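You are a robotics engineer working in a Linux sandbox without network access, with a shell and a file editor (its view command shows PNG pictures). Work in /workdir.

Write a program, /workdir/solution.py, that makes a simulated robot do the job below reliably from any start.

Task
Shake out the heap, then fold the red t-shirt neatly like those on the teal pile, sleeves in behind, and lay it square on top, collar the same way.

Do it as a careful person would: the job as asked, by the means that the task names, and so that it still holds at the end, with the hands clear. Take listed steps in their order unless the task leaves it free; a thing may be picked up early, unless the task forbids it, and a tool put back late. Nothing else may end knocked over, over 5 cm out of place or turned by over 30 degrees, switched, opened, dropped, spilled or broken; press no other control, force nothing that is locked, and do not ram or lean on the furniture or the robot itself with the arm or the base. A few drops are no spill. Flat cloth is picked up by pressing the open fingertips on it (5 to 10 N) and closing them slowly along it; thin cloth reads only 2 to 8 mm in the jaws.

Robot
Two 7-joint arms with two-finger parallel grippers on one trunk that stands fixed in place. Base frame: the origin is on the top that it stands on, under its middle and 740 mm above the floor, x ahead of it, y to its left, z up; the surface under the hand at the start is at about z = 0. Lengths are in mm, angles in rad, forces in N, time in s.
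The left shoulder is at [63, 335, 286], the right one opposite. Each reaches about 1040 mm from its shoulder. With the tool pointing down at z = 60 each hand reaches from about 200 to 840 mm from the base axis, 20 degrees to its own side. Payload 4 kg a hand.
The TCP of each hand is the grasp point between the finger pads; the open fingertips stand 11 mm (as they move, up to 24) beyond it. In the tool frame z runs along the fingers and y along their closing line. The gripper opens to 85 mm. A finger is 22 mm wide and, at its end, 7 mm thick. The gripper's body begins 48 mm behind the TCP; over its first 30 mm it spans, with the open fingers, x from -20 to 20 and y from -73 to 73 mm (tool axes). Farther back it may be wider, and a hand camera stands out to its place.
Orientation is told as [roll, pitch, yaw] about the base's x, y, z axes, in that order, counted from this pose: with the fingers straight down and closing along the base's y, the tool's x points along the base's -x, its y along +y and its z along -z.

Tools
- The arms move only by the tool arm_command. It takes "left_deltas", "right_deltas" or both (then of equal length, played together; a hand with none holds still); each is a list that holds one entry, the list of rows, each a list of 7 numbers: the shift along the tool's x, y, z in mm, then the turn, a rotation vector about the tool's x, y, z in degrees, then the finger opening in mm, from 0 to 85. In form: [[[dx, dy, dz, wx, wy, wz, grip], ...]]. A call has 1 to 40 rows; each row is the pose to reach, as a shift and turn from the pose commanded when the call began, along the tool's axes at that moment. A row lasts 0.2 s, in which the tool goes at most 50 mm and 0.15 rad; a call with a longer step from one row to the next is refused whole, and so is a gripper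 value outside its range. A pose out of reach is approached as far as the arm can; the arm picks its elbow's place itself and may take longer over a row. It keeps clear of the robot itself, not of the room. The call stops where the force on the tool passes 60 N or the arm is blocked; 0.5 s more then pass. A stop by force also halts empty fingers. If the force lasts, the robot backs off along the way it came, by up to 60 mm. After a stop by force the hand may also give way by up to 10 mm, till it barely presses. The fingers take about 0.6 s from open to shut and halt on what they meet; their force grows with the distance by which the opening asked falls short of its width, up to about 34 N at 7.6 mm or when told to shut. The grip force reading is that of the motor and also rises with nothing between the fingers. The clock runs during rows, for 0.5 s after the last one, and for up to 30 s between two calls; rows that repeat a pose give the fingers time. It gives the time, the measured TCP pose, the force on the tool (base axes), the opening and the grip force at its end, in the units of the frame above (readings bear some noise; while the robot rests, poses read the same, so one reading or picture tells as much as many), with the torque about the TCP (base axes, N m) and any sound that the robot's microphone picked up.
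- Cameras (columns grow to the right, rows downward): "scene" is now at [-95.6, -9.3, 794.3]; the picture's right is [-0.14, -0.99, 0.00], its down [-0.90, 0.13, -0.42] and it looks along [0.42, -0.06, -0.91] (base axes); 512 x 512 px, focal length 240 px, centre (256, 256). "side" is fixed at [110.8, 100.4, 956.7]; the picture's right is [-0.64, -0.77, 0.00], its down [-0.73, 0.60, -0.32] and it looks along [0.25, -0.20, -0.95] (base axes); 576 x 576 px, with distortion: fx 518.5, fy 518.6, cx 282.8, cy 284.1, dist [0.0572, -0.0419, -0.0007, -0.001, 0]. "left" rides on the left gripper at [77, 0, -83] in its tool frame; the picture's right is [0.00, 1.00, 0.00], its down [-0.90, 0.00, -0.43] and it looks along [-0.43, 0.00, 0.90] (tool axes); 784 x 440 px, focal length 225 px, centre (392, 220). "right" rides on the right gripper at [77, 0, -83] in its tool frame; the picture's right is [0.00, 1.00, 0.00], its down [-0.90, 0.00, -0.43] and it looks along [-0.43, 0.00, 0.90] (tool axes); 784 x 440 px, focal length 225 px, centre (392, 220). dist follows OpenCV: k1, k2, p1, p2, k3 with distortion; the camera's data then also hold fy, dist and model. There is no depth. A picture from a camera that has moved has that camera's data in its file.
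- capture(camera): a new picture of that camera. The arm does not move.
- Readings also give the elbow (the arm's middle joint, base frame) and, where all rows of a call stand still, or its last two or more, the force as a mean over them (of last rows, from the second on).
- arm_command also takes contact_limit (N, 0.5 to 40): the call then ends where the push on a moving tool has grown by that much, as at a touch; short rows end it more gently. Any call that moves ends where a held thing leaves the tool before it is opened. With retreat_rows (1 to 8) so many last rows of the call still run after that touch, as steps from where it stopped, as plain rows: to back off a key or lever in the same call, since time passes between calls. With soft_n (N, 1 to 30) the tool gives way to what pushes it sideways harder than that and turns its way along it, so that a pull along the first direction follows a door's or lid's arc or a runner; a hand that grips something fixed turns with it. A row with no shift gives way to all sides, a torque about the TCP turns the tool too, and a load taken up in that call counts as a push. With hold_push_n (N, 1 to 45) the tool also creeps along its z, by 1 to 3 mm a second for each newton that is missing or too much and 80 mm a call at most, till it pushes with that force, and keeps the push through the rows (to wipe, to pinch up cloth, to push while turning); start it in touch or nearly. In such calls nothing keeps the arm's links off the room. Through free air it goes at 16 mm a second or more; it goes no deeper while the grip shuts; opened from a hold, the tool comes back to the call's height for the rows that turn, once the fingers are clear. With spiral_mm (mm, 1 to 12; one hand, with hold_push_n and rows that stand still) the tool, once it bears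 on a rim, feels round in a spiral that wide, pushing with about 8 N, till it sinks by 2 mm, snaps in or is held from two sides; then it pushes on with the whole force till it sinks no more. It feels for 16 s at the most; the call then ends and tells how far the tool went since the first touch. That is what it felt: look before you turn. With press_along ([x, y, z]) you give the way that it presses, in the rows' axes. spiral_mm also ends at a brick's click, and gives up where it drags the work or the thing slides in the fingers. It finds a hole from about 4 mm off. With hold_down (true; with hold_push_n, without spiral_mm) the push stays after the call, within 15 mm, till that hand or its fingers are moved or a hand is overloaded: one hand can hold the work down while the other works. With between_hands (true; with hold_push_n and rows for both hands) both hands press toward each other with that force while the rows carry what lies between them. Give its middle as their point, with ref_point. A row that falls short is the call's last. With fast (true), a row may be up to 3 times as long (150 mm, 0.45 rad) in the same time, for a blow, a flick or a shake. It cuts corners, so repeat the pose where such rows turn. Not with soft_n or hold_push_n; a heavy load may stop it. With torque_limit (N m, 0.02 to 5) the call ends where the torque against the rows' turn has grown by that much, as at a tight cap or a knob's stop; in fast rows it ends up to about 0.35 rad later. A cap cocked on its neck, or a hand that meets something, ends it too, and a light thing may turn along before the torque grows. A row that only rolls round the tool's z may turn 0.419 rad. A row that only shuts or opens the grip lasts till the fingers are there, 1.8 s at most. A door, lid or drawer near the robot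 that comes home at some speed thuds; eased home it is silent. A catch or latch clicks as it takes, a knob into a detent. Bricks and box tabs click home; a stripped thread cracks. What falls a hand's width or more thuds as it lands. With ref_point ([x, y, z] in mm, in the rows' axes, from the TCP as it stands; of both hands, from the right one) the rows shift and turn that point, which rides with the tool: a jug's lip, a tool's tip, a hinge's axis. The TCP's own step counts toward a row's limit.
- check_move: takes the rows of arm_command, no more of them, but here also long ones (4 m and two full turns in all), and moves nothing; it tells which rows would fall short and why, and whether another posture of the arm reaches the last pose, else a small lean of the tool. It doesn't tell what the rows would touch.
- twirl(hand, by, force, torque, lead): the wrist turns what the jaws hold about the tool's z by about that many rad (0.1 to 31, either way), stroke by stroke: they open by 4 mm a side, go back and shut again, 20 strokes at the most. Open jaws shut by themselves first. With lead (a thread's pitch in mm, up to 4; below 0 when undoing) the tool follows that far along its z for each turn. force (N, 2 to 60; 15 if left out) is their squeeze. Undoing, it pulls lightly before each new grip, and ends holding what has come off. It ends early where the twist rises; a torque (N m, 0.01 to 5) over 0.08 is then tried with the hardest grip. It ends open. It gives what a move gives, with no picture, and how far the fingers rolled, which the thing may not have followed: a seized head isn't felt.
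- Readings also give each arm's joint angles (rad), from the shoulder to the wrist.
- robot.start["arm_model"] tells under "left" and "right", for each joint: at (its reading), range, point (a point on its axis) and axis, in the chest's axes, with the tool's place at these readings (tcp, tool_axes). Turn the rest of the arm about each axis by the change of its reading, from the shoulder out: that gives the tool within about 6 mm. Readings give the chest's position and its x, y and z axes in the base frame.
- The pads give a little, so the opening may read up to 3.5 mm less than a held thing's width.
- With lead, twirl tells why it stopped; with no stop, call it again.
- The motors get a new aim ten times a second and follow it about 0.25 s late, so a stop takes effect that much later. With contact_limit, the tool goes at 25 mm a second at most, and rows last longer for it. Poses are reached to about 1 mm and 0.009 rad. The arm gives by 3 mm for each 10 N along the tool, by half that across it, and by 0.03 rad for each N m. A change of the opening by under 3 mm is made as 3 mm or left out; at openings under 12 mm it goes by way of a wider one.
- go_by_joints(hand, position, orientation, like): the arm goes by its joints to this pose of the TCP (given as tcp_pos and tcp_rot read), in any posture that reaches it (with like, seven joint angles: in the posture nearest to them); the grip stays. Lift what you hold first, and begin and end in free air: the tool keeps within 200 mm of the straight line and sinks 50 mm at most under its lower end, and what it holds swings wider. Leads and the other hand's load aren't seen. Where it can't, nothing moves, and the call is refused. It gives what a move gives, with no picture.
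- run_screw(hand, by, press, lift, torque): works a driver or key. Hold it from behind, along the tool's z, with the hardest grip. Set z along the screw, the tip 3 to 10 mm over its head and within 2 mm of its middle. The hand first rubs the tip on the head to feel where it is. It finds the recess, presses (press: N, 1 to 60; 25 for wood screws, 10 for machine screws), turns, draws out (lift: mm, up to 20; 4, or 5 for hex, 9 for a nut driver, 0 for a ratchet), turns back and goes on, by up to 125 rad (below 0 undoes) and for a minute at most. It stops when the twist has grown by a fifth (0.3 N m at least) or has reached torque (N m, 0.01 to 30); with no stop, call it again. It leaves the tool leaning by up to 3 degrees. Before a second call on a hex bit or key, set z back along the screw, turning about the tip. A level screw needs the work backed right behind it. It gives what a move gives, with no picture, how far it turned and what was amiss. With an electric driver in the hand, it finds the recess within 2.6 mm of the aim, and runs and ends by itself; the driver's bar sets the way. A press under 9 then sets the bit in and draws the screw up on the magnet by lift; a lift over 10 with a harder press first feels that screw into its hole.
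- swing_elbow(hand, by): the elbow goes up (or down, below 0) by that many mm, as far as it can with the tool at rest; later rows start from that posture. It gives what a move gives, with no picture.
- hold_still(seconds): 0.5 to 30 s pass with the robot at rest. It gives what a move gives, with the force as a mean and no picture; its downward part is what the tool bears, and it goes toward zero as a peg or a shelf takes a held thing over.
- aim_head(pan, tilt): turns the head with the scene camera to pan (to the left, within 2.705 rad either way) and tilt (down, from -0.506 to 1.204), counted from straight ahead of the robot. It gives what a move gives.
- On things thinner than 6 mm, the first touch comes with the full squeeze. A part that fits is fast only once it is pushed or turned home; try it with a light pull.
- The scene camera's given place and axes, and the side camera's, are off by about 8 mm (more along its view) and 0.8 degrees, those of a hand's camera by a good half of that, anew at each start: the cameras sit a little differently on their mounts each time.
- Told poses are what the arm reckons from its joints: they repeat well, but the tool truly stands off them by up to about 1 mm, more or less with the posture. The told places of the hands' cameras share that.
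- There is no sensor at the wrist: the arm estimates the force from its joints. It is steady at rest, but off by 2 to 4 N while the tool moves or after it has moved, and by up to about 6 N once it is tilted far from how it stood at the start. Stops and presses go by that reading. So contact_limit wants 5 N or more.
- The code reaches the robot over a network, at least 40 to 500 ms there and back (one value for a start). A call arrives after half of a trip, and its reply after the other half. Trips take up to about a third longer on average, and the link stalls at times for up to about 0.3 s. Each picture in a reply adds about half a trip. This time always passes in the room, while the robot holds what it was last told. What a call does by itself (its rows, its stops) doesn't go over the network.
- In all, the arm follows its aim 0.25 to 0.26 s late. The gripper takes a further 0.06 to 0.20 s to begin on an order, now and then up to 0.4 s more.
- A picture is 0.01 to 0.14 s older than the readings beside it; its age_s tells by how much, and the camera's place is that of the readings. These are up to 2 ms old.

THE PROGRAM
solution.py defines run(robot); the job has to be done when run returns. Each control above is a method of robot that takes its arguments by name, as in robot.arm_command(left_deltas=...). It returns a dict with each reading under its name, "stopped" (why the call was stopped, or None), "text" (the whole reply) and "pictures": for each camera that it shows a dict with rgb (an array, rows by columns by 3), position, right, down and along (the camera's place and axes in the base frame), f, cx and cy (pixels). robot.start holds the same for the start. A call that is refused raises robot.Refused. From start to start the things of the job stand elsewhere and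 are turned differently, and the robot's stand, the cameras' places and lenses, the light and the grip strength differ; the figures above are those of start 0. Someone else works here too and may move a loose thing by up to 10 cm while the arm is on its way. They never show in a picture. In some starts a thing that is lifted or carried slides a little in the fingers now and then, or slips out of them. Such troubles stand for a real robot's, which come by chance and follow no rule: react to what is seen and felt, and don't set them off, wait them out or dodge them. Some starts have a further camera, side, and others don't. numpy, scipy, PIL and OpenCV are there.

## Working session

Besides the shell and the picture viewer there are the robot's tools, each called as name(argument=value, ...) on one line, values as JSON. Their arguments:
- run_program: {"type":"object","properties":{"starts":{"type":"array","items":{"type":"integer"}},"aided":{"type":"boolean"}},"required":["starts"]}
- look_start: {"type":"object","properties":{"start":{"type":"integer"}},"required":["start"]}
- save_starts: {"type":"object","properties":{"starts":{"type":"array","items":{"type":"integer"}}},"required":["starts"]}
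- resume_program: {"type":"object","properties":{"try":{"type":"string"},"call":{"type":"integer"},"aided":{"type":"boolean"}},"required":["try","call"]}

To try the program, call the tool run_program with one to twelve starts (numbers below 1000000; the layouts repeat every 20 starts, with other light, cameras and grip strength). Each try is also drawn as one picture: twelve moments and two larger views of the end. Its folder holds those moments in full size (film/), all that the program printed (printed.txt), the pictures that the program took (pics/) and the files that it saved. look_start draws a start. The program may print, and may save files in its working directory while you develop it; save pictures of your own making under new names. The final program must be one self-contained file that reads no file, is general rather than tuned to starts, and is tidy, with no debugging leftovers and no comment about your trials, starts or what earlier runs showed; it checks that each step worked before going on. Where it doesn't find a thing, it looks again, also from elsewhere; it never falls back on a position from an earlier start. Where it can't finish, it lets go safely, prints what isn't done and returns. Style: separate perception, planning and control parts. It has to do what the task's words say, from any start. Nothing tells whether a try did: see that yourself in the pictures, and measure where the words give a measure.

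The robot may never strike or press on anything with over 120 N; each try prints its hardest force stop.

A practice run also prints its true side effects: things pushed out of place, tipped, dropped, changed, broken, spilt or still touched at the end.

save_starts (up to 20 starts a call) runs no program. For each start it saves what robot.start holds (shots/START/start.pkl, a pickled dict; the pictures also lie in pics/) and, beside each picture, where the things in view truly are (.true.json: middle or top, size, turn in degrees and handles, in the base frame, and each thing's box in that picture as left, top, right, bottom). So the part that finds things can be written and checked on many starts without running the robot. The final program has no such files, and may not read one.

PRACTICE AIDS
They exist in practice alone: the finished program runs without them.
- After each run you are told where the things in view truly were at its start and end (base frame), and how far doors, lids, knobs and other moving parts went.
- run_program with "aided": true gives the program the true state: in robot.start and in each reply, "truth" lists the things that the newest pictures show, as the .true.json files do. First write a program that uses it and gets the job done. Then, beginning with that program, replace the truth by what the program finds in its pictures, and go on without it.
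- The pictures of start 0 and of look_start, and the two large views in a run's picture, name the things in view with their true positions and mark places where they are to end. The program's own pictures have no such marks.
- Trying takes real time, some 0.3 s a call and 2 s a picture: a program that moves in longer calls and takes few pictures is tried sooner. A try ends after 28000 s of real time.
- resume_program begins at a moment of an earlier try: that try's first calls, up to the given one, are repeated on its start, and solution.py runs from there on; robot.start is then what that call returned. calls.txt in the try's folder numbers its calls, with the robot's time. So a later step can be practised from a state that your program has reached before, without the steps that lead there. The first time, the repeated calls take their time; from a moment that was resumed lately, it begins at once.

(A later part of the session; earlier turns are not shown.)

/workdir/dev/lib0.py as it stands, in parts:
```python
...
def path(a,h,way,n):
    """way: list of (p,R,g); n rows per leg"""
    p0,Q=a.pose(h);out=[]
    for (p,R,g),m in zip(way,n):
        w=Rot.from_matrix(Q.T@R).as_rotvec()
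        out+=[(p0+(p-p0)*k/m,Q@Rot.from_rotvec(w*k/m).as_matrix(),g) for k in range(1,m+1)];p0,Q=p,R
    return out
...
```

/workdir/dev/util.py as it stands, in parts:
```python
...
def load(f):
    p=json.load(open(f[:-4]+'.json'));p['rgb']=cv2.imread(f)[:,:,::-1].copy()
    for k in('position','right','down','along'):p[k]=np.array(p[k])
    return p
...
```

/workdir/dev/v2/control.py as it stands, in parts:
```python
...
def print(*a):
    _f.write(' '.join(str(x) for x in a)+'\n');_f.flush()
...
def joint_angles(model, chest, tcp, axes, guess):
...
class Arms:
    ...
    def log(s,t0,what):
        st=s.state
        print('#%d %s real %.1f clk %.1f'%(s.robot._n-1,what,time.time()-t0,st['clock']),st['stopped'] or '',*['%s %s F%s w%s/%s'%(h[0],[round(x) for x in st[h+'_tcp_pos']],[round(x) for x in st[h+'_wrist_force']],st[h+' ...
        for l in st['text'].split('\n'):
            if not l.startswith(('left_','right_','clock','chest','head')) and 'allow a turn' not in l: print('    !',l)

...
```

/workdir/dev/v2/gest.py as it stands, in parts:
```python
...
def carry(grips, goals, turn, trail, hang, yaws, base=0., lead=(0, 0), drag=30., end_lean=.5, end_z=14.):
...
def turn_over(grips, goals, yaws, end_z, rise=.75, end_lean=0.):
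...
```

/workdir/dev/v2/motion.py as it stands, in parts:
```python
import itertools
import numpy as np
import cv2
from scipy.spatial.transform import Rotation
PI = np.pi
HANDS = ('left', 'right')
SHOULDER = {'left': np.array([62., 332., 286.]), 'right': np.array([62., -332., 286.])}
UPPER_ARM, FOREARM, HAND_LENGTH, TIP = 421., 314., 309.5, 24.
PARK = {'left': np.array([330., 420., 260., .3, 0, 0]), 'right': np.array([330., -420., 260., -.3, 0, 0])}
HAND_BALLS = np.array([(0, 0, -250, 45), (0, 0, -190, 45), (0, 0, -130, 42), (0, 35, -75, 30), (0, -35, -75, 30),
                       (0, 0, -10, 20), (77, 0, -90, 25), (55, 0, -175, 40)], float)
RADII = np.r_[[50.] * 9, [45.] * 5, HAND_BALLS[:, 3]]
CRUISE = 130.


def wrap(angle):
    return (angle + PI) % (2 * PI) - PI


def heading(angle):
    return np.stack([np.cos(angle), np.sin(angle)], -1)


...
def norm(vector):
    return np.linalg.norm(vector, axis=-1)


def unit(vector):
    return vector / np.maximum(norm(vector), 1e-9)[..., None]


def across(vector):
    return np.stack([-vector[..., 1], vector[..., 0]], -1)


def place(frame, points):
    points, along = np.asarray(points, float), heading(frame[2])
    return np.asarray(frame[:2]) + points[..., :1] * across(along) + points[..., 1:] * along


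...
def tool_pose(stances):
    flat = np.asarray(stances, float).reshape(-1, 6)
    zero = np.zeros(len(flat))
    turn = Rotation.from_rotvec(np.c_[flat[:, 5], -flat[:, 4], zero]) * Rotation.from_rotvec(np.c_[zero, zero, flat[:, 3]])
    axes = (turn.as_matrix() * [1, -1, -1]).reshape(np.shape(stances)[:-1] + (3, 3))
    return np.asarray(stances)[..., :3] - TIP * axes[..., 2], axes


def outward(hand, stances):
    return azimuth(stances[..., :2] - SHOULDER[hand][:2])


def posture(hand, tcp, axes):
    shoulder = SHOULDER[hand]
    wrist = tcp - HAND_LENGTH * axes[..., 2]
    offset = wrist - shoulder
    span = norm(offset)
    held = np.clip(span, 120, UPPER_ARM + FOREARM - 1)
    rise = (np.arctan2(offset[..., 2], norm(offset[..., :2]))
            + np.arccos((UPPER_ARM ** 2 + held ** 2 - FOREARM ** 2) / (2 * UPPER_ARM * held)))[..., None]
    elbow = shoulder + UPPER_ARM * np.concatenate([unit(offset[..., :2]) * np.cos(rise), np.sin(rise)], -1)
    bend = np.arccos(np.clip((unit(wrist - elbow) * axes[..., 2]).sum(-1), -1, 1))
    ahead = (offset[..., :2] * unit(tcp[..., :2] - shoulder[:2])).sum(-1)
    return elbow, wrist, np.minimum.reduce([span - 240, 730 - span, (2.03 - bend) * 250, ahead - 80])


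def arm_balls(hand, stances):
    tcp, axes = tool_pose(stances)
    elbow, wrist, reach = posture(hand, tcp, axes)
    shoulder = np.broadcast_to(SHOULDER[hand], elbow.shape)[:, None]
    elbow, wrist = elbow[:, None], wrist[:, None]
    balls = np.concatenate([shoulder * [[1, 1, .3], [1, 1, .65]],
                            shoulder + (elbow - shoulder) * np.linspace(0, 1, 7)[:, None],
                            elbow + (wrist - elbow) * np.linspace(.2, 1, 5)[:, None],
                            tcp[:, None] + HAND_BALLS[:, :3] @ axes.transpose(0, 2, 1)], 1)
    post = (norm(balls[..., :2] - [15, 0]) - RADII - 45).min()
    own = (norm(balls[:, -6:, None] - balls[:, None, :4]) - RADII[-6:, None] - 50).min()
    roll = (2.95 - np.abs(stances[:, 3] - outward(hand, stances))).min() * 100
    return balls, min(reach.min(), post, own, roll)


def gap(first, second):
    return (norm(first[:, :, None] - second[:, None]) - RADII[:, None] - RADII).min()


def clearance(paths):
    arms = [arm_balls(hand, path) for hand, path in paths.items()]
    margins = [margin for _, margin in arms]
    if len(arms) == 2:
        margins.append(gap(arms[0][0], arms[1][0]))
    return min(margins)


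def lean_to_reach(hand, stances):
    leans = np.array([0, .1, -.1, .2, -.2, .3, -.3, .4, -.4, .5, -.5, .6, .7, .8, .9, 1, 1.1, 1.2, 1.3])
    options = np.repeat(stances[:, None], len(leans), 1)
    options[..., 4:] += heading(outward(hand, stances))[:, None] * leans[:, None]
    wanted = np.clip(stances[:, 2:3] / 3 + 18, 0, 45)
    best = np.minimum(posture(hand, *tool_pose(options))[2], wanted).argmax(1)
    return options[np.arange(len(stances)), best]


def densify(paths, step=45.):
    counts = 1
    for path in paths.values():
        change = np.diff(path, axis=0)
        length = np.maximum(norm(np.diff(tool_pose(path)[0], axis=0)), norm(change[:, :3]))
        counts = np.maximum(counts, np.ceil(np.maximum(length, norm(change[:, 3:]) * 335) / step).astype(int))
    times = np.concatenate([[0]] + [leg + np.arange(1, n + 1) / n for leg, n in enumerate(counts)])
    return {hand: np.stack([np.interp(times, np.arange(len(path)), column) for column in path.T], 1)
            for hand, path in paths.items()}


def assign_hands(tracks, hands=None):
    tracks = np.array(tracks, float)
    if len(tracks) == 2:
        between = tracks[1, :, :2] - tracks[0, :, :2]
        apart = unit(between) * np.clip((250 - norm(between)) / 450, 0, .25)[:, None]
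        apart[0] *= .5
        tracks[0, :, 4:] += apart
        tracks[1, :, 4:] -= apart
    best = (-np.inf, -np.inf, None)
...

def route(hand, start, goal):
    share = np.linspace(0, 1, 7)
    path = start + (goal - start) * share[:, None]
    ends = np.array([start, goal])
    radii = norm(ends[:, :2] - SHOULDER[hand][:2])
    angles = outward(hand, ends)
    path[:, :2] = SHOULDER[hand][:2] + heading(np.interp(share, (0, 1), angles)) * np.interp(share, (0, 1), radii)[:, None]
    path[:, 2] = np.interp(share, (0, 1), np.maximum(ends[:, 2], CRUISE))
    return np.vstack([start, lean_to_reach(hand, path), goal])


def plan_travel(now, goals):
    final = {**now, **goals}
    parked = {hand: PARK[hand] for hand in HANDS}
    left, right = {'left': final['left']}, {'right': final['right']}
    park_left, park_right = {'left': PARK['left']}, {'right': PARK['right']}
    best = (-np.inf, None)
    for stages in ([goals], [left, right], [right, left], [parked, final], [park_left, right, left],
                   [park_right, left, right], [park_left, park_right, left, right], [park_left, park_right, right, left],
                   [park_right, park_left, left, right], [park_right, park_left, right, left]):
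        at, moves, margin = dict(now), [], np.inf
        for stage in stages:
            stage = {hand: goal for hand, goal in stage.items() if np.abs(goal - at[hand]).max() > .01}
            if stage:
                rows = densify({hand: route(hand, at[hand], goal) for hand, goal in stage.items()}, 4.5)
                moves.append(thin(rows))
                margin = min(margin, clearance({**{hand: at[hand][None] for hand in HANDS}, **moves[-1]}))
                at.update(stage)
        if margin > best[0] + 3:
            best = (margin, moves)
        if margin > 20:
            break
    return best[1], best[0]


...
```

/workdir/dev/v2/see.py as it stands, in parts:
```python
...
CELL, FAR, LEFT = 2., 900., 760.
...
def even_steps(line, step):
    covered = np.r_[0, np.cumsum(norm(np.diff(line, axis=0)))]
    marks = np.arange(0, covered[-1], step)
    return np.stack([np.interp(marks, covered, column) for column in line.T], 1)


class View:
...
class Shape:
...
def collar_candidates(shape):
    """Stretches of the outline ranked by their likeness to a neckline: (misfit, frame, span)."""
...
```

View /workdir/runs/009_start18/film.png

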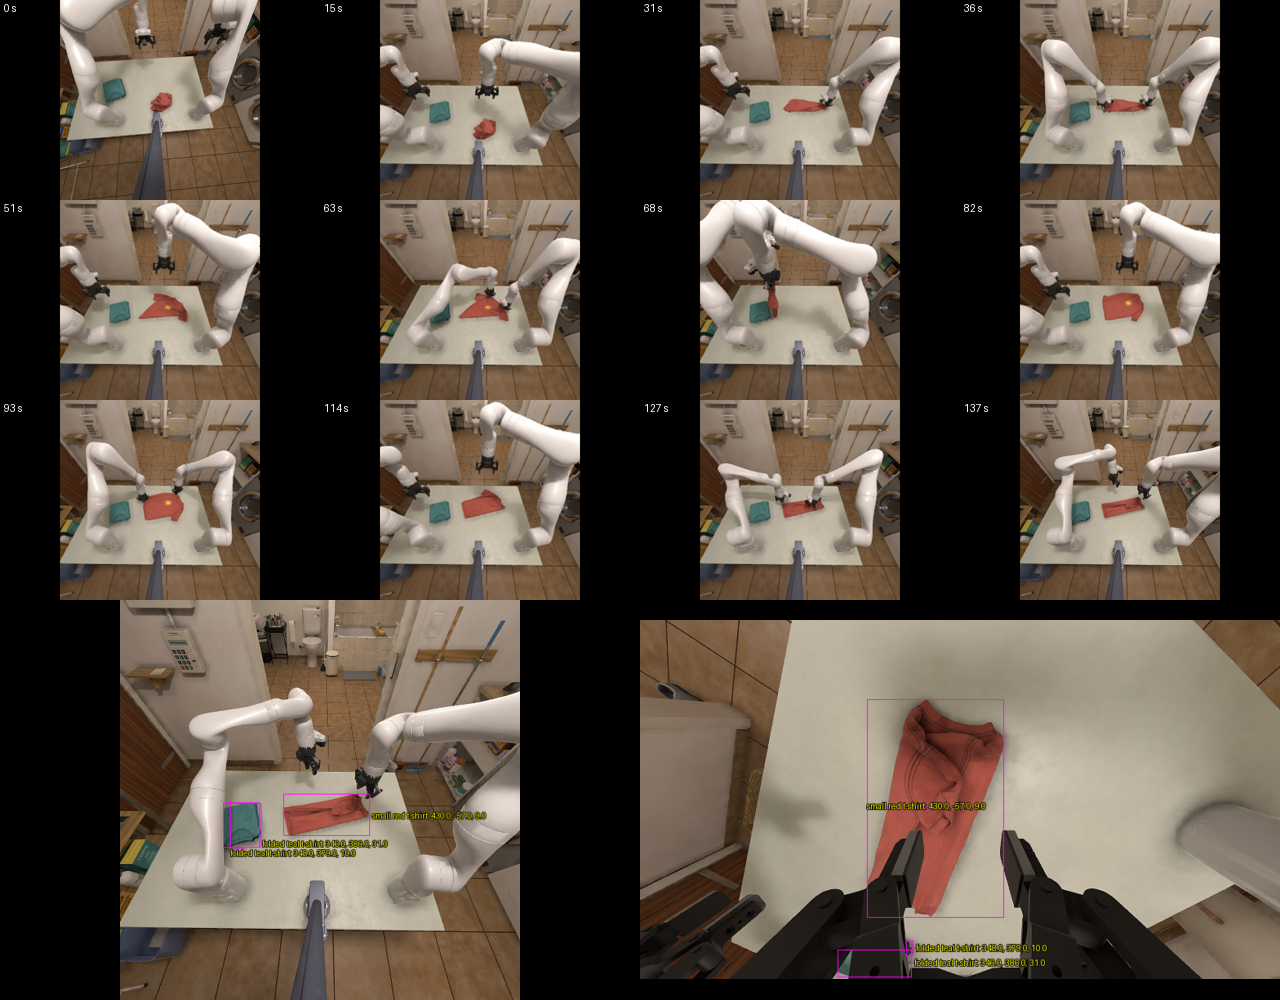

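```bash
cd /workdir/tmp; cat > a.py <<'E'
import sys;sys.path.insert(0,'/workdir/dev/v2')
from control import *
from builtins import print
import pickle
np.set_printoptions(suppress=True,precision=2,linewidth=200)
for n in range(20):
    s=pickle.load(open(f'/workdir/shots/{n}/start.pkl','rb'));o=[]
    for h in HANDS:
        m=s['arm_model'][h];g=PARK[h]
        q=joint_angles(m,np.array(s['chest position']),*tool_pose(g),[outward(h,g)*m['axis'][0][2],.5,0,1.4,0,1.2,0])
        o+=[np.array(s[h+'_joint angles']),q]
    print(n,*o)
print(s['arm_model']['left'].keys(),s['arm_model']['left']['range'],[ (k,v) for k,v in s['arm_model']['left'].items() if k not in('at','range','point','axis')])
E
python3 a.py; head -12 ../runs/009_start18/log.txt | cut -c1-200
```

```text
0 [ 0.5   0.67 -0.16  0.86  0.1   1.61  2.52] [-0.33 -0.02 -0.    1.96  0.    1.2   0.03] [ 0.3   0.36  0.79  1.67 -0.27  1.22 -2.59] [-0.33 -0.02 -0.    1.96  0.    1.2   0.03]
1 [ 0.56  0.58  1.22  1.62 -0.55  1.34 -2.4 ] [-0.33 -0.02 -0.    1.96 -0.    1.2   0.03] [ 0.11  0.4  -0.58  1.52  0.22  1.28  2.43] [-0.33 -0.02 -0.    1.96 -0.    1.2   0.03]
2 [ 0.02  0.55  0.66  1.38 -0.34  1.32 -2.5 ] [-0.33 -0.02 -0.    1.96 -0.    1.2   0.03] [ 0.78  0.38 -0.03  1.51  0.01  1.25  2.33] [-0.33 -0.02 -0.    1.96  0.    1.2   0.03]
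3 [ 0.47  0.24 -0.28  1.54  0.07  1.37  2.39] [-0.33 -0.02 -0.    1.96 -0.    1.2   0.03] [ 0.61  0.35  1.08  1.64 -0.32  1.34 -2.63] [-0.33 -0.02 -0.    1.96  0.    1.2   0.03]
4 [ 0.22  0.41 -0.46  1.5   0.19  1.27  2.44] [-0.33 -0.02 -0.    1.96 -0.    1.2   0.03] [-0.84  0.76 -1.58  1.73  0.76  1.46  2.3 ] [-0.33 -0.02 -0.    1.96  0.    1.2   0.03]
5 [ 0.34  0.46 -0.39  1.42  0.17  1.3   2.4 ] [-0.33 -0.02 -0.    1.96 -0.    1.2   0.03] [-0.91  0.75 -1.64  1.74  0.75  1.49  2.32] [-0.33 -0.02 -0.    1.96 -0.    1.2   0.03]
6 [ 0.41  0.5  -0.35  1.38  0.17  1.29  2.38] [-0.33 -0.02 -0.    1.96  0.    1.2   0.03] [ 0.49  0.3   0.92  1.68 -0.24  1.28 -2.67] [-0.33 -0.02 -0.    1.96  0.    1.2   0.03]
7 [ 0.2   0.62 -0.52  1.15  0.29  1.44  2.46] [-0.33 -0.02 -0.    1.96 -0.    1.2   0.03] [ 0.48  0.41  0.98  1.66 -0.36  1.26 -2.57] [-0.33 -0.02 -0.    1.96  0.    1.2   0.03]
8 [-0.29  0.47  0.45  1.45 -0.21  1.26 -2.38] [-0.33 -0.02 -0.    1.96 -0.    1.2   0.03] [0.77 0.31 0.   1.37 0.   1.46 2.37] [-0.33 -0.02 -0.    1.96 -0.    1.2   0.03]
9 [-0.25  0.28 -0.45  1.62  0.13  1.27  2.92] [-0.33 -0.02 -0.    1.96  0.    1.2   0.03] [ 0.23  0.41 -0.48  1.44  0.19  1.33  2.43] [-0.33 -0.02 -0.    1.96 -0.    1.2   0.03]
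10 [ 0.24  0.43 -0.48  1.43  0.2   1.33  2.41] [-0.33 -0.02 -0.    1.96 -0.    1.2   0.03] [-0.89  0.66 -1.6   1.62  0.66  1.55  2.41] [-0.33 -0.02 -0.    1.96  0.    1.2   0.03]
11 [-0.3   0.52  0.48  1.37 -0.24  1.31 -2.35] [-0.33 -0.02 -0.    1.96 -0.    1.2   0.03] [ 0.91  0.43  0.07  1.3  -0.03  1.4   2.29] [-0.33 -0.02 -0.    1.96  0.    1.2   0.03]
12 [ 0.43  0.21 -0.31  1.52  0.06  1.42  2.4 ] [-0.33 -0.02 -0.    1.96 -0.    1.2   0.03] [ 0.76  0.52  1.43  1.8  -0.54  1.3  -2.34] [-0.33 -0.02 -0.    1.96 -0.    1.2   0.03]
13 [-0.58  0.36 -1.23  1.65  0.34  1.38  2.45] [-0.33 -0.02 -0.    1.96  0.    1.2   0.03] [-0.15  0.33 -0.78  1.54  0.23  1.37  2.49] [-0.33 -0.02 -0.    1.96 -0.    1.2   0.03]
14 [ 0.68  0.37 -0.14  1.56  0.05  1.22  2.32] [-0.33 -0.02 -0.    1.96 -0.    1.2   0.03] [ 1.93 -0.62  1.31  1.66  0.6   1.65  2.52] [-0.33 -0.02 -0.    1.96 -0.    1.2   0.03]
15 [ 0.41  0.68 -0.38  0.8   0.24  1.7   2.47] [-0.33 -0.02 -0.    1.96  0.    1.2   0.03] [ 0.6   0.23  1.03  1.67 -0.2   1.36 -2.69] [-0.33 -0.02 -0.    1.96  0.    1.2   0.03]
16 [ 0.19  0.62 -0.57  1.08  0.32  1.52  2.45] [-0.33 -0.02 -0.    1.96 -0.    1.2   0.03] [-0.91  0.76 -1.63  1.76  0.77  1.48  2.31] [-0.33 -0.02 -0.    1.96 -0.    1.2   0.03]
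17 [ 0.43  0.67 -0.3   0.83  0.18  1.66  2.48] [-0.33 -0.02 -0.    1.96  0.    1.2   0.03] [ 2.03 -0.68  1.32  1.67  0.65  1.65  2.43] [-0.33 -0.02 -0.    1.96 -0.    1.2   0.03]
18 [ 0.39  0.66 -0.33  1.01  0.2   1.5   2.48] [-0.33 -0.02 -0.    1.96  0.    1.2   0.03] [ 0.4   0.5   1.09  1.38 -0.44  1.52 -2.48] [-0.33 -0.02 -0.    1.96  0.    1.2   0.03]
19 [ 0.23  0.4  -0.45  1.48  0.18  1.31  2.45] [-0.33 -0.02 -0.    1.96  0.    1.2   0.03] [ 1.91 -0.57  1.12  1.81  0.51  1.6   2.3 ] [-0.33 -0.02 -0.    1.96  0.    1.2   0.03]
dict_keys(['at', 'range', 'point', 'axis', 'slides', 'tcp', 'tool_axes']) [[-3.05433, 3.05433], [-2.19911, 2.19911], [-3.05433, 3.05433], [0.03491, 2.53073], [-3.05433, 3.05433], [-2.04204, 2.04204], [-3.05433, 3.05433]] [('slides', [False, False, False, False, False, False, False]), ('tcp', [448.3, 100.3, -2.8]), ('tool_axes', [[-1.0, 0.0002, 0.001], [0.0002, 1.0, -0.0001], [-0.001, -0.0001, -1.0]])]
['flip', 'over', 'Z']
#2 joints real 6.8 clk 9.2  l [330, 420, 284] F[0, 0, -2] w85.3/0.1 r [504, -445, 327] F[0, 0, 0] w85.3/0.1
#3 joints real 5.9 clk 14.8  l [330, 420, 284] F[0, 0, -2] w85.3/0.1 r [300, -50, 324] F[0, 0, -1] w85.3/0.1
#4 right {'own_corners': [[259.0, -56.0, 2.0], [198.0, -61.0, 2.0], [144.0, 42.0, 1.0], [239.0, -130.0, 1.0]], 'neck': [101.0, -47.0, 9.0], 'lies_open': 0.2, 'top_z': 109.0, 'corners': [[140.0, 54.0, 
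GESTURE draw ['right'] clearance 29
   travel 1 margin 29
#5 travel 18 real 6.9 clk 19.3  l [330, 420, 284] F[0, 0, -2] w85.3/0.0 r [150, 26, 31] F[0, 1, -1] w35.1/0.0
#6 press 2 real 12.2 clk 20.4  l [330, 420, 284] F[0, 0, -2] w85.3/0.0 r [150, 25, 26] F[0, 1, 3] w35.1/0.5
#7 pinch 2 real 26.5 clk 22.5  l [330, 420, 284] F[0, 0, -2] w85.3/0.0 r [151, 26, 27] F[1, 2, 9] w3.2/28.9
#8 ease 3 real 24.1 clk 23.8  l [330, 420, 284] F[0, 0, -2] w85.3/0.1 r [150, 25, 29] F[0, 2, -1] w3.2/28.8
#9 draw 32 real 117.8 clk 31.1  l [330, 420, 284] F[0, 0, -2] w85.3/0.1 r [420, -270, 54] F[-1, 0, 0] w3.2/28.9
#10 scene {'own_corners': [[396.0, 168.0, 2.0], [382.0, -3.0, 6.0], [416.0, -259.0, 36.0], [430.0, 80.0, 1.0]], 'neck': [384.0, -140.0, 2.0], 'lies_open': 0.36, 'top_z': 44.0, 'corners': [[495.0, 98.0
```

```bash
cd /workdir; head -1 runs/008_start12/log.txt; python3 - <<'E'
import cv2,numpy as np
a=cv2.imread('runs/009_start3/film.png');print(a.shape)
b=np.hstack([cv2.imread(f'runs/009_start{n}/s{k}.png') for n,k in((3,3),(12,3),(12,4))])
a=a[600:];a=cv2.resize(a,(1800,int(a.shape[0]*1800/a.shape[1])))
cv2.imwrite('tmp/o.jpg',np.vstack([b,a]))
E
grep "right {" runs/009_start3/log.txt | cut -c1-220;grep "right {" runs/009_start12/log.txt | cut -c1-220
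```

```text
variant cross True side 1 Z False shoulder 1
(1000, 1280, 3)
#4 right {'own_corners': [[259.0, -56.0, 2.0], [198.0, -61.0, 2.0], [144.0, 42.0, 1.0], [239.0, -130.0, 1.0]], 'neck': [101.0, -47.0, 9.0], 'lies_open': 0.2, 'top_z': 109.0, 'corners': [[140.0, 54.0, 9.0], [98.0, 1.0, 42
#18 right {'own_corners': [[283.0, 210.0, 14.0], [473.0, -20.0, 2.0], [282.0, -235.0, 19.0], [588.0, 51.0, 11.0]], 'neck': [494.0, -190.0, 3.0], 'lies_open': 0.65, 'top_z': 30.0, 'corners': [[283.0, 210.0, 14.0], [257.0,
#28 right {'own_corners': [[555.0, 191.0, 6.0], [266.0, 104.0, 10.0], [260.0, -202.0, 10.0], [648.0, -86.0, 6.0]], 'neck': [500.0, -251.0, 2.0], 'lies_open': 0.91, 'top_z': 29.0, 'corners': [[555.0, 191.0, 6.0], [263.0, 
#36 right {'own_corners': [[535.0, 188.0, 4.0], [309.0, 104.0, 1.0], [452.0, -172.0, 4.0], [699.0, -118.0, 11.0]], 'neck': [490.0, -257.0, 2.0], 'lies_open': 0.78, 'top_z': 27.0, 'corners': [[535.0, 188.0, 4.0], [291.0, 
#4 right {'own_corners': [[259.0, -56.0, 2.0], [198.0, -61.0, 2.0], [144.0, 42.0, 1.0], [239.0, -130.0, 1.0]], 'neck': [101.0, -47.0, 9.0], 'lies_open': 0.2, 'top_z': 109.0, 'corners': [[140.0, 54.0, 9.0], [98.0, 1.0, 42
#18 right {'own_corners': [[295.0, 216.0, 2.0], [443.0, 4.0, 12.0], [283.0, -226.0, 24.0], [597.0, 46.0, 11.0]], 'neck': [498.0, -189.0, 3.0], 'lies_open': 0.66, 'top_z': 38.0, 'corners': [[599.0, 57.0, 9.0], [292.0, 213
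#28 right {'own_corners': [[532.0, 204.0, 13.0], [278.0, 84.0, 2.0], [294.0, -144.0, 4.0], [551.0, -97.0, 1.0]], 'neck': [483.0, -242.0, 2.0], 'lies_open': 0.8, 'top_z': 33.0, 'corners': [[532.0, 204.0, 13.0], [260.0, 92
#36 right {'own_corners': [[350.0, 150.0, 17.0], [475.0, 205.0, 10.0], [648.0, -52.0, 13.0], [503.0, -147.0, 18.0]], 'neck': [484.0, -224.0, 2.0], 'lies_open': 0.69, 'top_z': 30.0, 'corners': [[475.0, 205.0, 10.0], [281.
#44 right {'own_corners': [[361.0, 156.0, 11.0], [437.0, 194.0, 13.0], [424.0, -119.0, 19.0], [505.0, -140.0, 17.0]], 'neck': [492.0, -219.0, 2.0], 'lies_open': 0.52, 'top_z': 40.0, 'corners': [[464.0, 205.0, 2.0], [284.
#52 right {'own_corners': [[360.0, 156.0, 8.0], [435.0, 192.0, 12.0], [346.0, 161.0, 16.0], [413.0, 166.0, 39.0]], 'neck': [397.0, 98.0, 27.0], 'lies_open': 0.22, 'top_z': 53.0, 'corners': [[463.0, 205.0, 3.0], [280.0, 1
```

View /workdir/tmp/o.jpg

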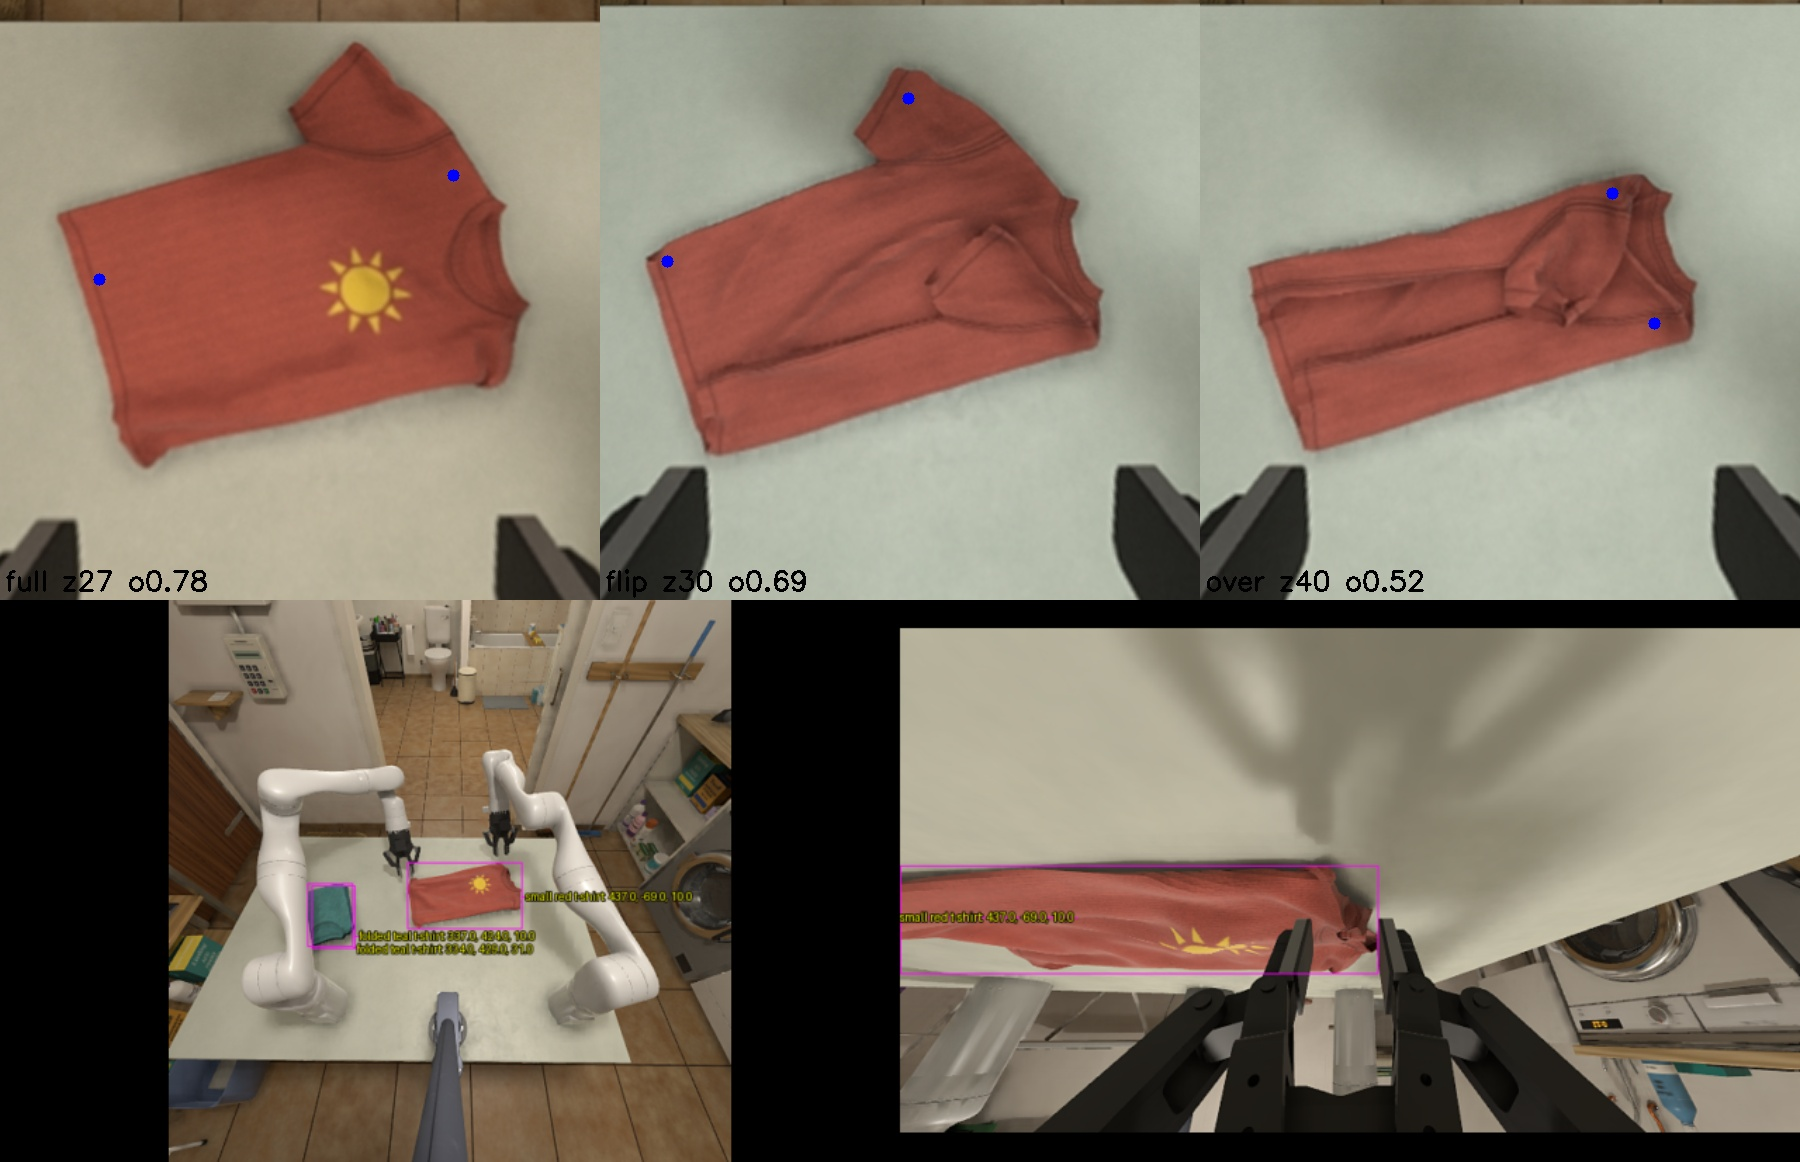

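```bash
cd /workdir/dev/v2; python3 - <<'E'
s=open('motion.py').read()
a=s.index('def posture');b=s.index('def densify')
s=s[:a]+'''def arm_balls(hand, stances):
    """Spheres that cover the arm in its elbow-up posture, and its margin to its own limits."""
    tcp, axes = tool_pose(stances)
    shoulder = SHOULDER[hand]
    wrist = tcp - HAND_LENGTH * axes[..., 2]
    offset = wrist - shoulder
    span = norm(offset)
    held = np.clip(span, 120, UPPER_ARM + FOREARM - 1)
    rise = (np.arctan2(offset[..., 2], norm(offset[..., :2]))
            + np.arccos((UPPER_ARM ** 2 + held ** 2 - FOREARM ** 2) / (2 * UPPER_ARM * held)))[..., None]
    elbow = shoulder + UPPER_ARM * np.concatenate([unit(offset[..., :2]) * np.cos(rise), np.sin(rise)], -1)
    bend = np.arccos(np.clip((unit(wrist - elbow) * axes[..., 2]).sum(-1), -1, 1))
    ahead = (offset[..., :2] * unit(tcp[..., :2] - shoulder[:2])).sum(-1)
    roll = np.abs(stances[..., 3] - outward(hand, wrist))
    elbow, wrist = elbow[..., None, :], wrist[..., None, :]
    balls = np.concatenate([shoulder * [[1, 1, .3], [1, 1, .65]] + 0 * elbow,
                            shoulder + (elbow - shoulder) * np.linspace(0, 1, 7)[:, None],
                            elbow + (wrist - elbow) * np.linspace(.2, 1, 5)[:, None],
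                            tcp[..., None, :] + HAND_BALLS[:, :3] @ np.swapaxes(axes, -1, -2)], -2).astype(np.float32)
    post = (norm(balls[..., :2] - [15, 0]) - RADII - 45).min(-1)
    own = gap(balls[..., -6:, :], balls[..., :4, :], RADII[-6:], RADII[:4])
    return balls, np.minimum.reduce([span - 245, 732 - span, (2.03 - bend) * 250, ahead - 100, post, own, (3. - roll) * 100])


def gap(first, second, first_radii=RADII, second_radii=RADII):
    squares = (first ** 2).sum(-1)[..., :, None] + (second ** 2).sum(-1)[..., None, :] - 2 * first @ np.swapaxes(second, -1, -2)
    return (np.sqrt(np.abs(squares)) - (first_radii[:, None] + second_radii).astype(np.float32)).min((-1, -2))


def clearance(paths):
    """The margin of each row of the arms' paths, in mm."""
    arms = [arm_balls(hand, path) for hand, path in paths.items()]
    margins = arms[0][1]
    if len(arms) == 2:
        margins = np.minimum(np.minimum(margins, arms[1][1]), gap(arms[0][0], arms[1][0]))
    return margins


class LeanChoice:
    """The ways in which one hand may lean off a path, with the cheapest smooth choice among them."""

    def __init__(self, hand, path, firmness, pinching):
        radial = heading(outward(hand, path))[:, None]
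        self.options = np.repeat(path[:, None], len(LEANS), 1)
        self.options[..., 4:] += radial * LEANS[:, :1] + across(radial) * LEANS[:, 1:]
        self.balls, self.margins = arm_balls(hand, self.options)
        self.effort = firmness[:, None] * (LEANS ** 2).sum(1)
        if pinching:
            sideways = np.abs(self.options[0, :, 4:] @ across(heading(path[0, 3])))
            self.effort[0] += 150 * sideways ** 2
            self.margins[0] = np.minimum(self.margins[0], 200 * np.minimum(.36 - sideways, .7 - norm(self.options[0, :, 4:])))

    def choose(self, obstacle=None):
        margins = self.margins if obstacle is None else np.minimum(self.margins, gap(self.balls, obstacle[:, None]))
        costs = self.effort + (np.maximum(40 - margins, 0) / 12) ** 2 + np.maximum(12 - margins, 0)
        total, steps = costs[0], []
        for cost in costs[1:]:
            through = total + LEAN_CHANGE
            steps.append(through.argmin(1))
            total = through.min(1) + cost
        picks = [total.argmin()]
        for step in steps[::-1]:
            picks.append(step[picks[-1]])
        chosen = (np.arange(len(costs)), picks[::-1])
        self.path, self.body = self.options[chosen], self.balls[chosen]
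        self.cost, self.margin = total.min(), margins[chosen].min()
        return self


def lean_to_reach(hand, stances):
    return LeanChoice(hand, stances, np.ones(len(stances)), False).choose().path


'''+s[b:]
s=s.replace("CRUISE = 130.\n","""CRUISE = 130.
LEANS = np.array(list(itertools.product((-.6, -.45, -.3, -.2, -.1, 0, .1, .2, .3, .45, .6, .8, 1), (-.35, -.2, -.1, 0, .1, .2, .35))))
LEAN_CHANGE = 12 * ((LEANS[:, None] - LEANS) ** 2).sum(-1)
""")
s=s.replace("np.array([330., 420., 260., .3, 0, 0])","np.array([470., 470., 210., .3, 0, 0])").replace("np.array([330., -420., 260., -.3, 0, 0])","np.array([470., -470., 210., -.3, 0, 0])")
a=s.index('def assign_hands');b=s.index('def route')
s=s[:a]+'''def assign_hands(tracks, hands=None, pinching=True):
    """Gives each track a hand, a way round and a lean; returns the paths, their margin, cost and waypoint rows."""
    rows, marks = densify(dict(enumerate(np.array(tracks, float))), 100, True)
    firmness = np.where(rows[0][:, 2] < 90, 8., 3.)
    choices = {}
    for hand, (index, path) in itertools.product(hands or HANDS, rows.items()):
        roll = path[:, 3] - outward(hand, path)
        middle = np.floor((roll.max() + roll.min()) / 2 / PI)
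        choices[hand, index] = [LeanChoice(hand, path - [0, 0, 0, PI * flips, 0, 0], firmness, pinching).choose()
                                for flips in (middle, middle + 1) if np.abs(roll - PI * flips).max() < 3.1]
    teams = [(sum(arm.cost for arm in team), order, team)
             for order in ([hands] if hands else itertools.permutations(HANDS, len(rows)))
             for team in itertools.product(*(choices[hand, index] for index, hand in enumerate(order)))]
    best = Plan(None, -np.inf, np.inf, marks)
    for bound, order, team in sorted(teams, key=lambda item: item[0]):
        if bound >= best.cost:
            break
        for arm in team:
            arm.choose()
        if len(team) == 2 and gap(team[0].body, team[1].body).min() < 40:
            for turn in (0, 1, 0, 1):
                team[turn].choose(team[1 - turn].body)
        cost = sum(arm.cost + .05 * np.abs(arm.path[:, 3] - outward(hand, arm.path)).max() for hand, arm in zip(order, team))
        if cost < best.cost:
            best = Plan({hand: arm.path for hand, arm in zip(order, team)}, min(arm.margin for arm in team), cost, marks)
    return best


'''+s[b:]
s=s.replace("import itertools\n","import itertools\nfrom collections import namedtuple\n").replace("\n\ndef wrap","\nPlan = namedtuple('Plan', 'paths margin cost marks')\n\n\ndef wrap",1)
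s=s.replace("def densify(paths, step=45.):","def densify(paths, step=45., with_marks=False):")
s=s.replace("""    return {hand: np.stack([np.interp(times, np.arange(len(path)), column) for column in path.T], 1)
            for hand, path in paths.items()}
""","""    rows = {hand: np.stack([np.interp(times, np.arange(len(path)), column) for column in path.T], 1)
            for hand, path in paths.items()}
    return (rows, np.r_[0, np.cumsum(counts)]) if with_marks else rows
""")
s=s.replace("counts = 1\n","counts = 1\n")
s=s.replace("""                margin = min(margin, clearance({**{hand: at[hand][None] for hand in HANDS}, **moves[-1]}))
""","""                margins = clearance({**{hand: at[hand][None] for hand in HANDS}, **moves[-1]})
                if margins.min() < min(margins[0], margins[-1]) - 3:
                    margin = min(margin, margins.min())
""")
s=s.replace("""    return np.vstack([start, lean_to_reach(hand, path), goal])""","""    path = lean_to_reach(hand, path)
    return np.vstack([start, path[int(start[2] >= CRUISE):7 - int(goal[2] >= CRUISE)], goal]) if 0 else np.vstack([start, path, goal])""").replace("""    path = lean_to_reach(hand, path)
    return np.vstack([start, path[int(start[2] >= CRUISE):7 - int(goal[2] >= CRUISE)], goal]) if 0 else np.vstack([start, path, goal])""","""    return np.vstack([start, lean_to_reach(hand, path), goal])""")
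open('motion.py','w').write(s)
s=open('control.py').read()
s=s.replace("""        for l in st['text']""","""        print('      q',*[[round(x,2) for x in st[h+'_joint angles']] for h in HANDS],*[(np.round(np.array(st[h+'_elbow'])-arm_balls(h,s.at[h])[0][8])).tolist() for h in HANDS if h in s.at and 0])
        for l in st['text']""")
open('control.py','w').write(s)
E
cat >> see.py <<'E'


def hem_candidates(shape):
    """Stretches of the outline ranked by their likeness to a hem with its two sides: (misfit, frame, width)."""
    outline = shape.outline[:, 0] + 1j * shape.outline[:, 1]
    count, found = len(outline), []
    for width in np.arange(270., 340., 6.):
        model = even_steps(np.array([(130, width / 2), (0, width / 2), (0, -width / 2), (130, -width / 2)]), CELL)
        model = even_steps(gaussian_filter1d(model, 2., axis=0, mode='nearest'), CELL) @ [1, 1j]
        stretch = outline[(np.arange(count)[:, None] + np.arange(len(model))) % count]
        middle, centre = stretch.mean(1), model.mean()
        turn = (stretch - middle[:, None]) @ np.conj(model - centre)
        turn /= np.abs(turn)
        misfit = np.sqrt((np.abs(stretch - middle[:, None] - turn[:, None] * (model - centre)) ** 2).mean(1))
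        origin = middle - turn * centre
        found += [(misfit[i], np.array([origin[i].real, origin[i].imag, np.angle(turn[i])]), width) for i in np.argsort(misfit)[:60]]
    ranked = []
    for candidate in sorted(found, key=lambda item: item[0]):
        if all(norm(candidate[1][:2] - other[1][:2]) > 80 for other in ranked):
            ranked.append(candidate)
    return ranked
E
cat > /workdir/tmp/a.py <<'E'
import sys;sys.path[:0]=['/workdir/dev/v2','/workdir/dev']
from see import *
from gest import *
from util import load,glob,tile
import re,time
for d in sorted(glob.glob('/workdir/runs/009_start*')):
    log=open(d+'/log.txt').read();op=re.findall(r"right \{.*'lies_open': ([0-9.]+)",log)
    for f,o in list(zip(sorted(glob.glob(d+'/pics/*_right.png'))[1:],op))[:4]:
        p=load(f);v=View(p,4);s=Shape(v.red|v.yellow);c=collar_candidates(s);h=hem_candidates(s)
        print(f[14:],o,'area %.0f %.3f'%(s.area/1e3,s.area/1e3/float(o)),'yellow',v.yellow[s.mask>0].sum(),'collar %.1f'%c[0][0],'hem %.1f %.1f'%(h[0][0],h[1][0] if len(h)>1 else 99),np.round(h[0][1],1),h[0][2])
def frame(c,th): return np.r_[np.array(c)-heading(th)*220,th]
c=(440,-30)
for deg in range(-180,180,30):
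    th=np.radians(deg);f=frame(c,th);d=heading(th);a=across(d);t0=time.time();out=[]
    P=place(f,[(135,55),(-135,55)])
    out.append(assign_hands(carry(P,P,0,d,385,[th,th],lead=d)))
    for s in(1,-1):
        P=place(f,[(s*90,48),(s*90,420)])
        out.append(assign_hands(carry(P,P-s*a*176,0,s*a,335,[th+PI/2]*2,lead=-s*a*.1,end_lean=.6)))
        out.append(assign_hands(turn_over(place(f,[(s*215,140),(s*148,420)]),place(f,[(-s*25,140),(s*45,420)]),[th]*2,[10,10],end_lean=.5)))
    out.append(assign_hands(turn_over(place(f,[(68,420),(-68,420)]),place(f,[(68,40),(-68,40)]),[th+PI/2]*2,[20,20],end_lean=.5)))
    for pc,pa in(((350,400),PI),((362,458),PI+.5),((335,338),PI-.5)):
        pu=heading(pa);g=np.r_[np.array(pc)+pu*112,pa+PI]
        out.append(assign_hands(carry(place(f,[(68,205),(-68,205)]),place(g,[(-68,210),(68,210)]),wrap(pa-th),pu,205,[th+PI/2]*2,base=42,lead=-d)))
    print(deg,np.round([o.margin for o in out]),np.round([o.cost for o in out]),'%.2f'%(time.time()-t0))
E
python3 /workdir/tmp/a.py
```

```text
009_start0/pics/006_right.png 0.19 area 25 133.074 yellow 0 collar 4.7 hem 35.8 40.0 [157.8 -83.3   0.8] 270.0
009_start0/pics/025_right.png 0.71 area 99 138.839 yellow 0 collar 6.0 hem 4.2 99.0 [572.7 -33.8   3. ] 312.0
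009_start10/pics/006_right.png 0.19 area 28 147.179 yellow 0 collar 4.6 hem 29.8 33.9 [142.  -88.6   0.8] 270.0
009_start10/pics/027_right.png 0.67 area 101 150.179 yellow 0 collar 5.9 hem 6.0 18.4 [559.7  24.2  -3. ] 306.0
009_start12/pics/006_right.png 0.2 area 32 160.380 yellow 0 collar 4.3 hem 28.5 28.9 [ 158.4 -129.1    1.2] 270.0
009_start12/pics/026_right.png 0.66 area 95 143.964 yellow 748 collar 2.2 hem 19.1 23.1 [ 551.2 -104.6    2.8] 318.0
009_start12/pics/040_right.png 0.8 area 116 145.545 yellow 784 collar 1.8 hem 6.4 17.9 [400.3 157.7  -1.2] 282.0
009_start12/pics/051_right.png 0.69 area 101 146.017 yellow 0 collar 2.8 hem 12.5 27.4 [ 558.3 -181.2    2.2] 300.0
009_start14/pics/006_right.png 0.2 area 35 174.680 yellow 0 collar 4.3 hem 25.1 26.2 [210.5 -17.2  -2.3] 270.0
009_start14/pics/026_right.png 0.63 area 94 149.683 yellow 764 collar 1.8 hem 19.4 21.8 [ 528.6 -111.4    2.8] 336.0
009_start14/pics/041_right.png 0.81 area 124 153.126 yellow 810 collar 2.5 hem 4.1 14.7 [411.5 160.2  -1.3] 312.0
009_start16/pics/006_right.png 0.2 area 31 155.720 yellow 0 collar 4.5 hem 30.0 30.6 [ 149.8 -129.1    1.2] 270.0
009_start16/pics/026_right.png 0.63 area 87 137.994 yellow 652 collar 2.3 hem 19.8 22.5 [ 527.3 -112.1    2.7] 336.0
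009_start16/pics/041_right.png 0.77 area 108 140.634 yellow 685 collar 2.7 hem 3.5 16.3 [405.3 146.3  -1.3] 270.0
009_start17/pics/006_right.png 0.19 area 26 139.263 yellow 0 collar 4.8 hem 33.3 37.4 [150.9 -82.3   0.8] 270.0
009_start17/pics/025_right.png 0.7 area 101 144.063 yellow 0 collar 6.0 hem 7.0 99.0 [576.7 -25.5   3. ] 312.0
009_start18/pics/006_right.png 0.2 area 35 175.380 yellow 0 collar 4.3 hem 24.5 26.2 [208.6 -13.2  -2.3] 270.0
009_start18/pics/025_right.png 0.65 area 98 150.172 yellow 593 collar 2.0 hem 19.5 22.5 [ 538.8 -120.1    2.8] 330.0
009_start18/pics/040_right.png 0.82 area 126 153.298 yellow 815 collar 3.0 hem 7.4 16.6 [401.3 164.4  -1.3] 300.0
009_start18/pics/052_right.png 0.66 area 100 151.406 yellow 0 collar 2.9 hem 11.8 31.0 [ 547.1 -196.9    2.2] 300.0
009_start3/pics/006_right.png 0.2 area 33 167.260 yellow 2 collar 4.3 hem 26.7 26.8 [ 140.3 -126.7    1.3] 270.0
009_start3/pics/026_right.png 0.65 area 94 144.738 yellow 801 collar 1.6 hem 19.9 22.2 [ 523.9 -107.4    2.8] 336.0
009_start3/pics/041_right.png 0.91 area 134 146.963 yellow 810 collar 2.8 hem 3.7 19.9 [392.4 150.2  -1.3] 312.0
009_start3/pics/052_right.png 0.78 area 115 146.985 yellow 795 collar 1.8 hem 5.9 13.3 [402.6 150.9  -1.3] 270.0
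009_start4/pics/006_right.png 0.19 area 27 144.505 yellow 0 collar 4.7 hem 31.2 35.3 [152.5 -80.7   0.8] 270.0
009_start4/pics/026_right.png 0.62 area 94 150.871 yellow 0 collar 5.9 hem 5.1 99.0 [560.5 -36.8   3. ] 324.0
009_start5/pics/006_right.png 0.19 area 28 149.705 yellow 0 collar 4.7 hem 29.2 33.5 [143.4 -92.2   0.8] 270.0
009_start5/pics/025_right.png 0.64 area 97 151.169 yellow 0 collar 6.0 hem 3.7 99.0 [542.2 -47.    3. ] 330.0
009_start6/pics/006_right.png 0.2 area 34 169.140 yellow 0 collar 4.5 hem 26.7 28.0 [211.3 -14.3  -2.4] 270.0
009_start6/pics/026_right.png 0.63 area 92 145.600 yellow 609 collar 1.8 hem 19.6 22.1 [ 538.3 -119.2    2.8] 324.0
009_start6/pics/040_right.png 0.81 area 121 149.565 yellow 686 collar 2.6 hem 4.4 15.4 [383.4 153.5  -1.2] 306.0
009_start6/pics/053_right.png 0.64 area 95 147.863 yellow 0 collar 4.4 hem 13.4 23.7 [ 523.1 -195.4    2.1] 282.0
009_start7/pics/006_right.png 0.19 area 27 142.000 yellow 0 collar 5.0 hem 31.3 35.9 [146.7 -83.3   0.8] 270.0
009_start7/pics/025_right.png 0.64 area 94 146.219 yellow 0 collar 6.4 hem 4.1 99.0 [554.2 -33.7   3. ] 318.0
-180 [39. 36. 60. 30. 37. 37. 26. 28. 33.] [ 1. 12.  0.  8.  0.  3. 12. 24.  9.] 0.67
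-150 [38. 33. 37. 32. 37. 39. 26. 28. 30.] [ 3. 11.  1.  5.  1. 10. 13. 26.  9.] 0.60
-120 [37. 34. 38. 36. 37. 35. 26. 28. 22.] [ 4.  7.  2.  3.  1. 11. 15. 28. 51.] 0.49
-90 [36. 30. 38. 42. 37. 29. 26. 28. 19.] [ 8.  8.  0.  0.  1.  5. 16. 29. 55.] 0.43
-60 [36. 42. 72. 40. 68. 26. 27. 28. 12.] [10.  6.  0.  3.  0. 12. 19. 32. 89.] 0.47
-30 [ 34.  39.  43.  36.  53.  35.  15.  15. -inf] [ 8.  9.  1.  4.  0.  9. 33. 45. inf] 0.35
0 [28. 36. 38. 34. 46. 32.  8.  8.  8.] [  8.  11.   2.  11.   1.   5.  87. 112.  67.] 0.61
30 [33. 45. 42. 36. 26. 25. 17. 17. 17.] [ 9.  7.  0. 11.  2. 12. 28. 47. 26.] 0.38
60 [32. 33. 72. 32. 70. 33. 38. 28. 37.] [ 8.  2.  0.  7.  0.  7. 17. 32. 14.] 0.39
90 [32. 60. 34. 35. 50. 36. 38. 28. 35.] [ 7.  0.  0.  7.  0.  3. 16. 30. 12.] 0.40
120 [39. 30. 30. 36. 37. 35. 33. 28. 34.] [ 6.  4.  1.  6.  0. 10. 13. 31. 14.] 0.40
150 [39. 39. 47. 23. 41. 35. 26. 28. 33.] [ 3.  4.  0.  9.  1. 10. 14. 24. 10.] 0.46
```

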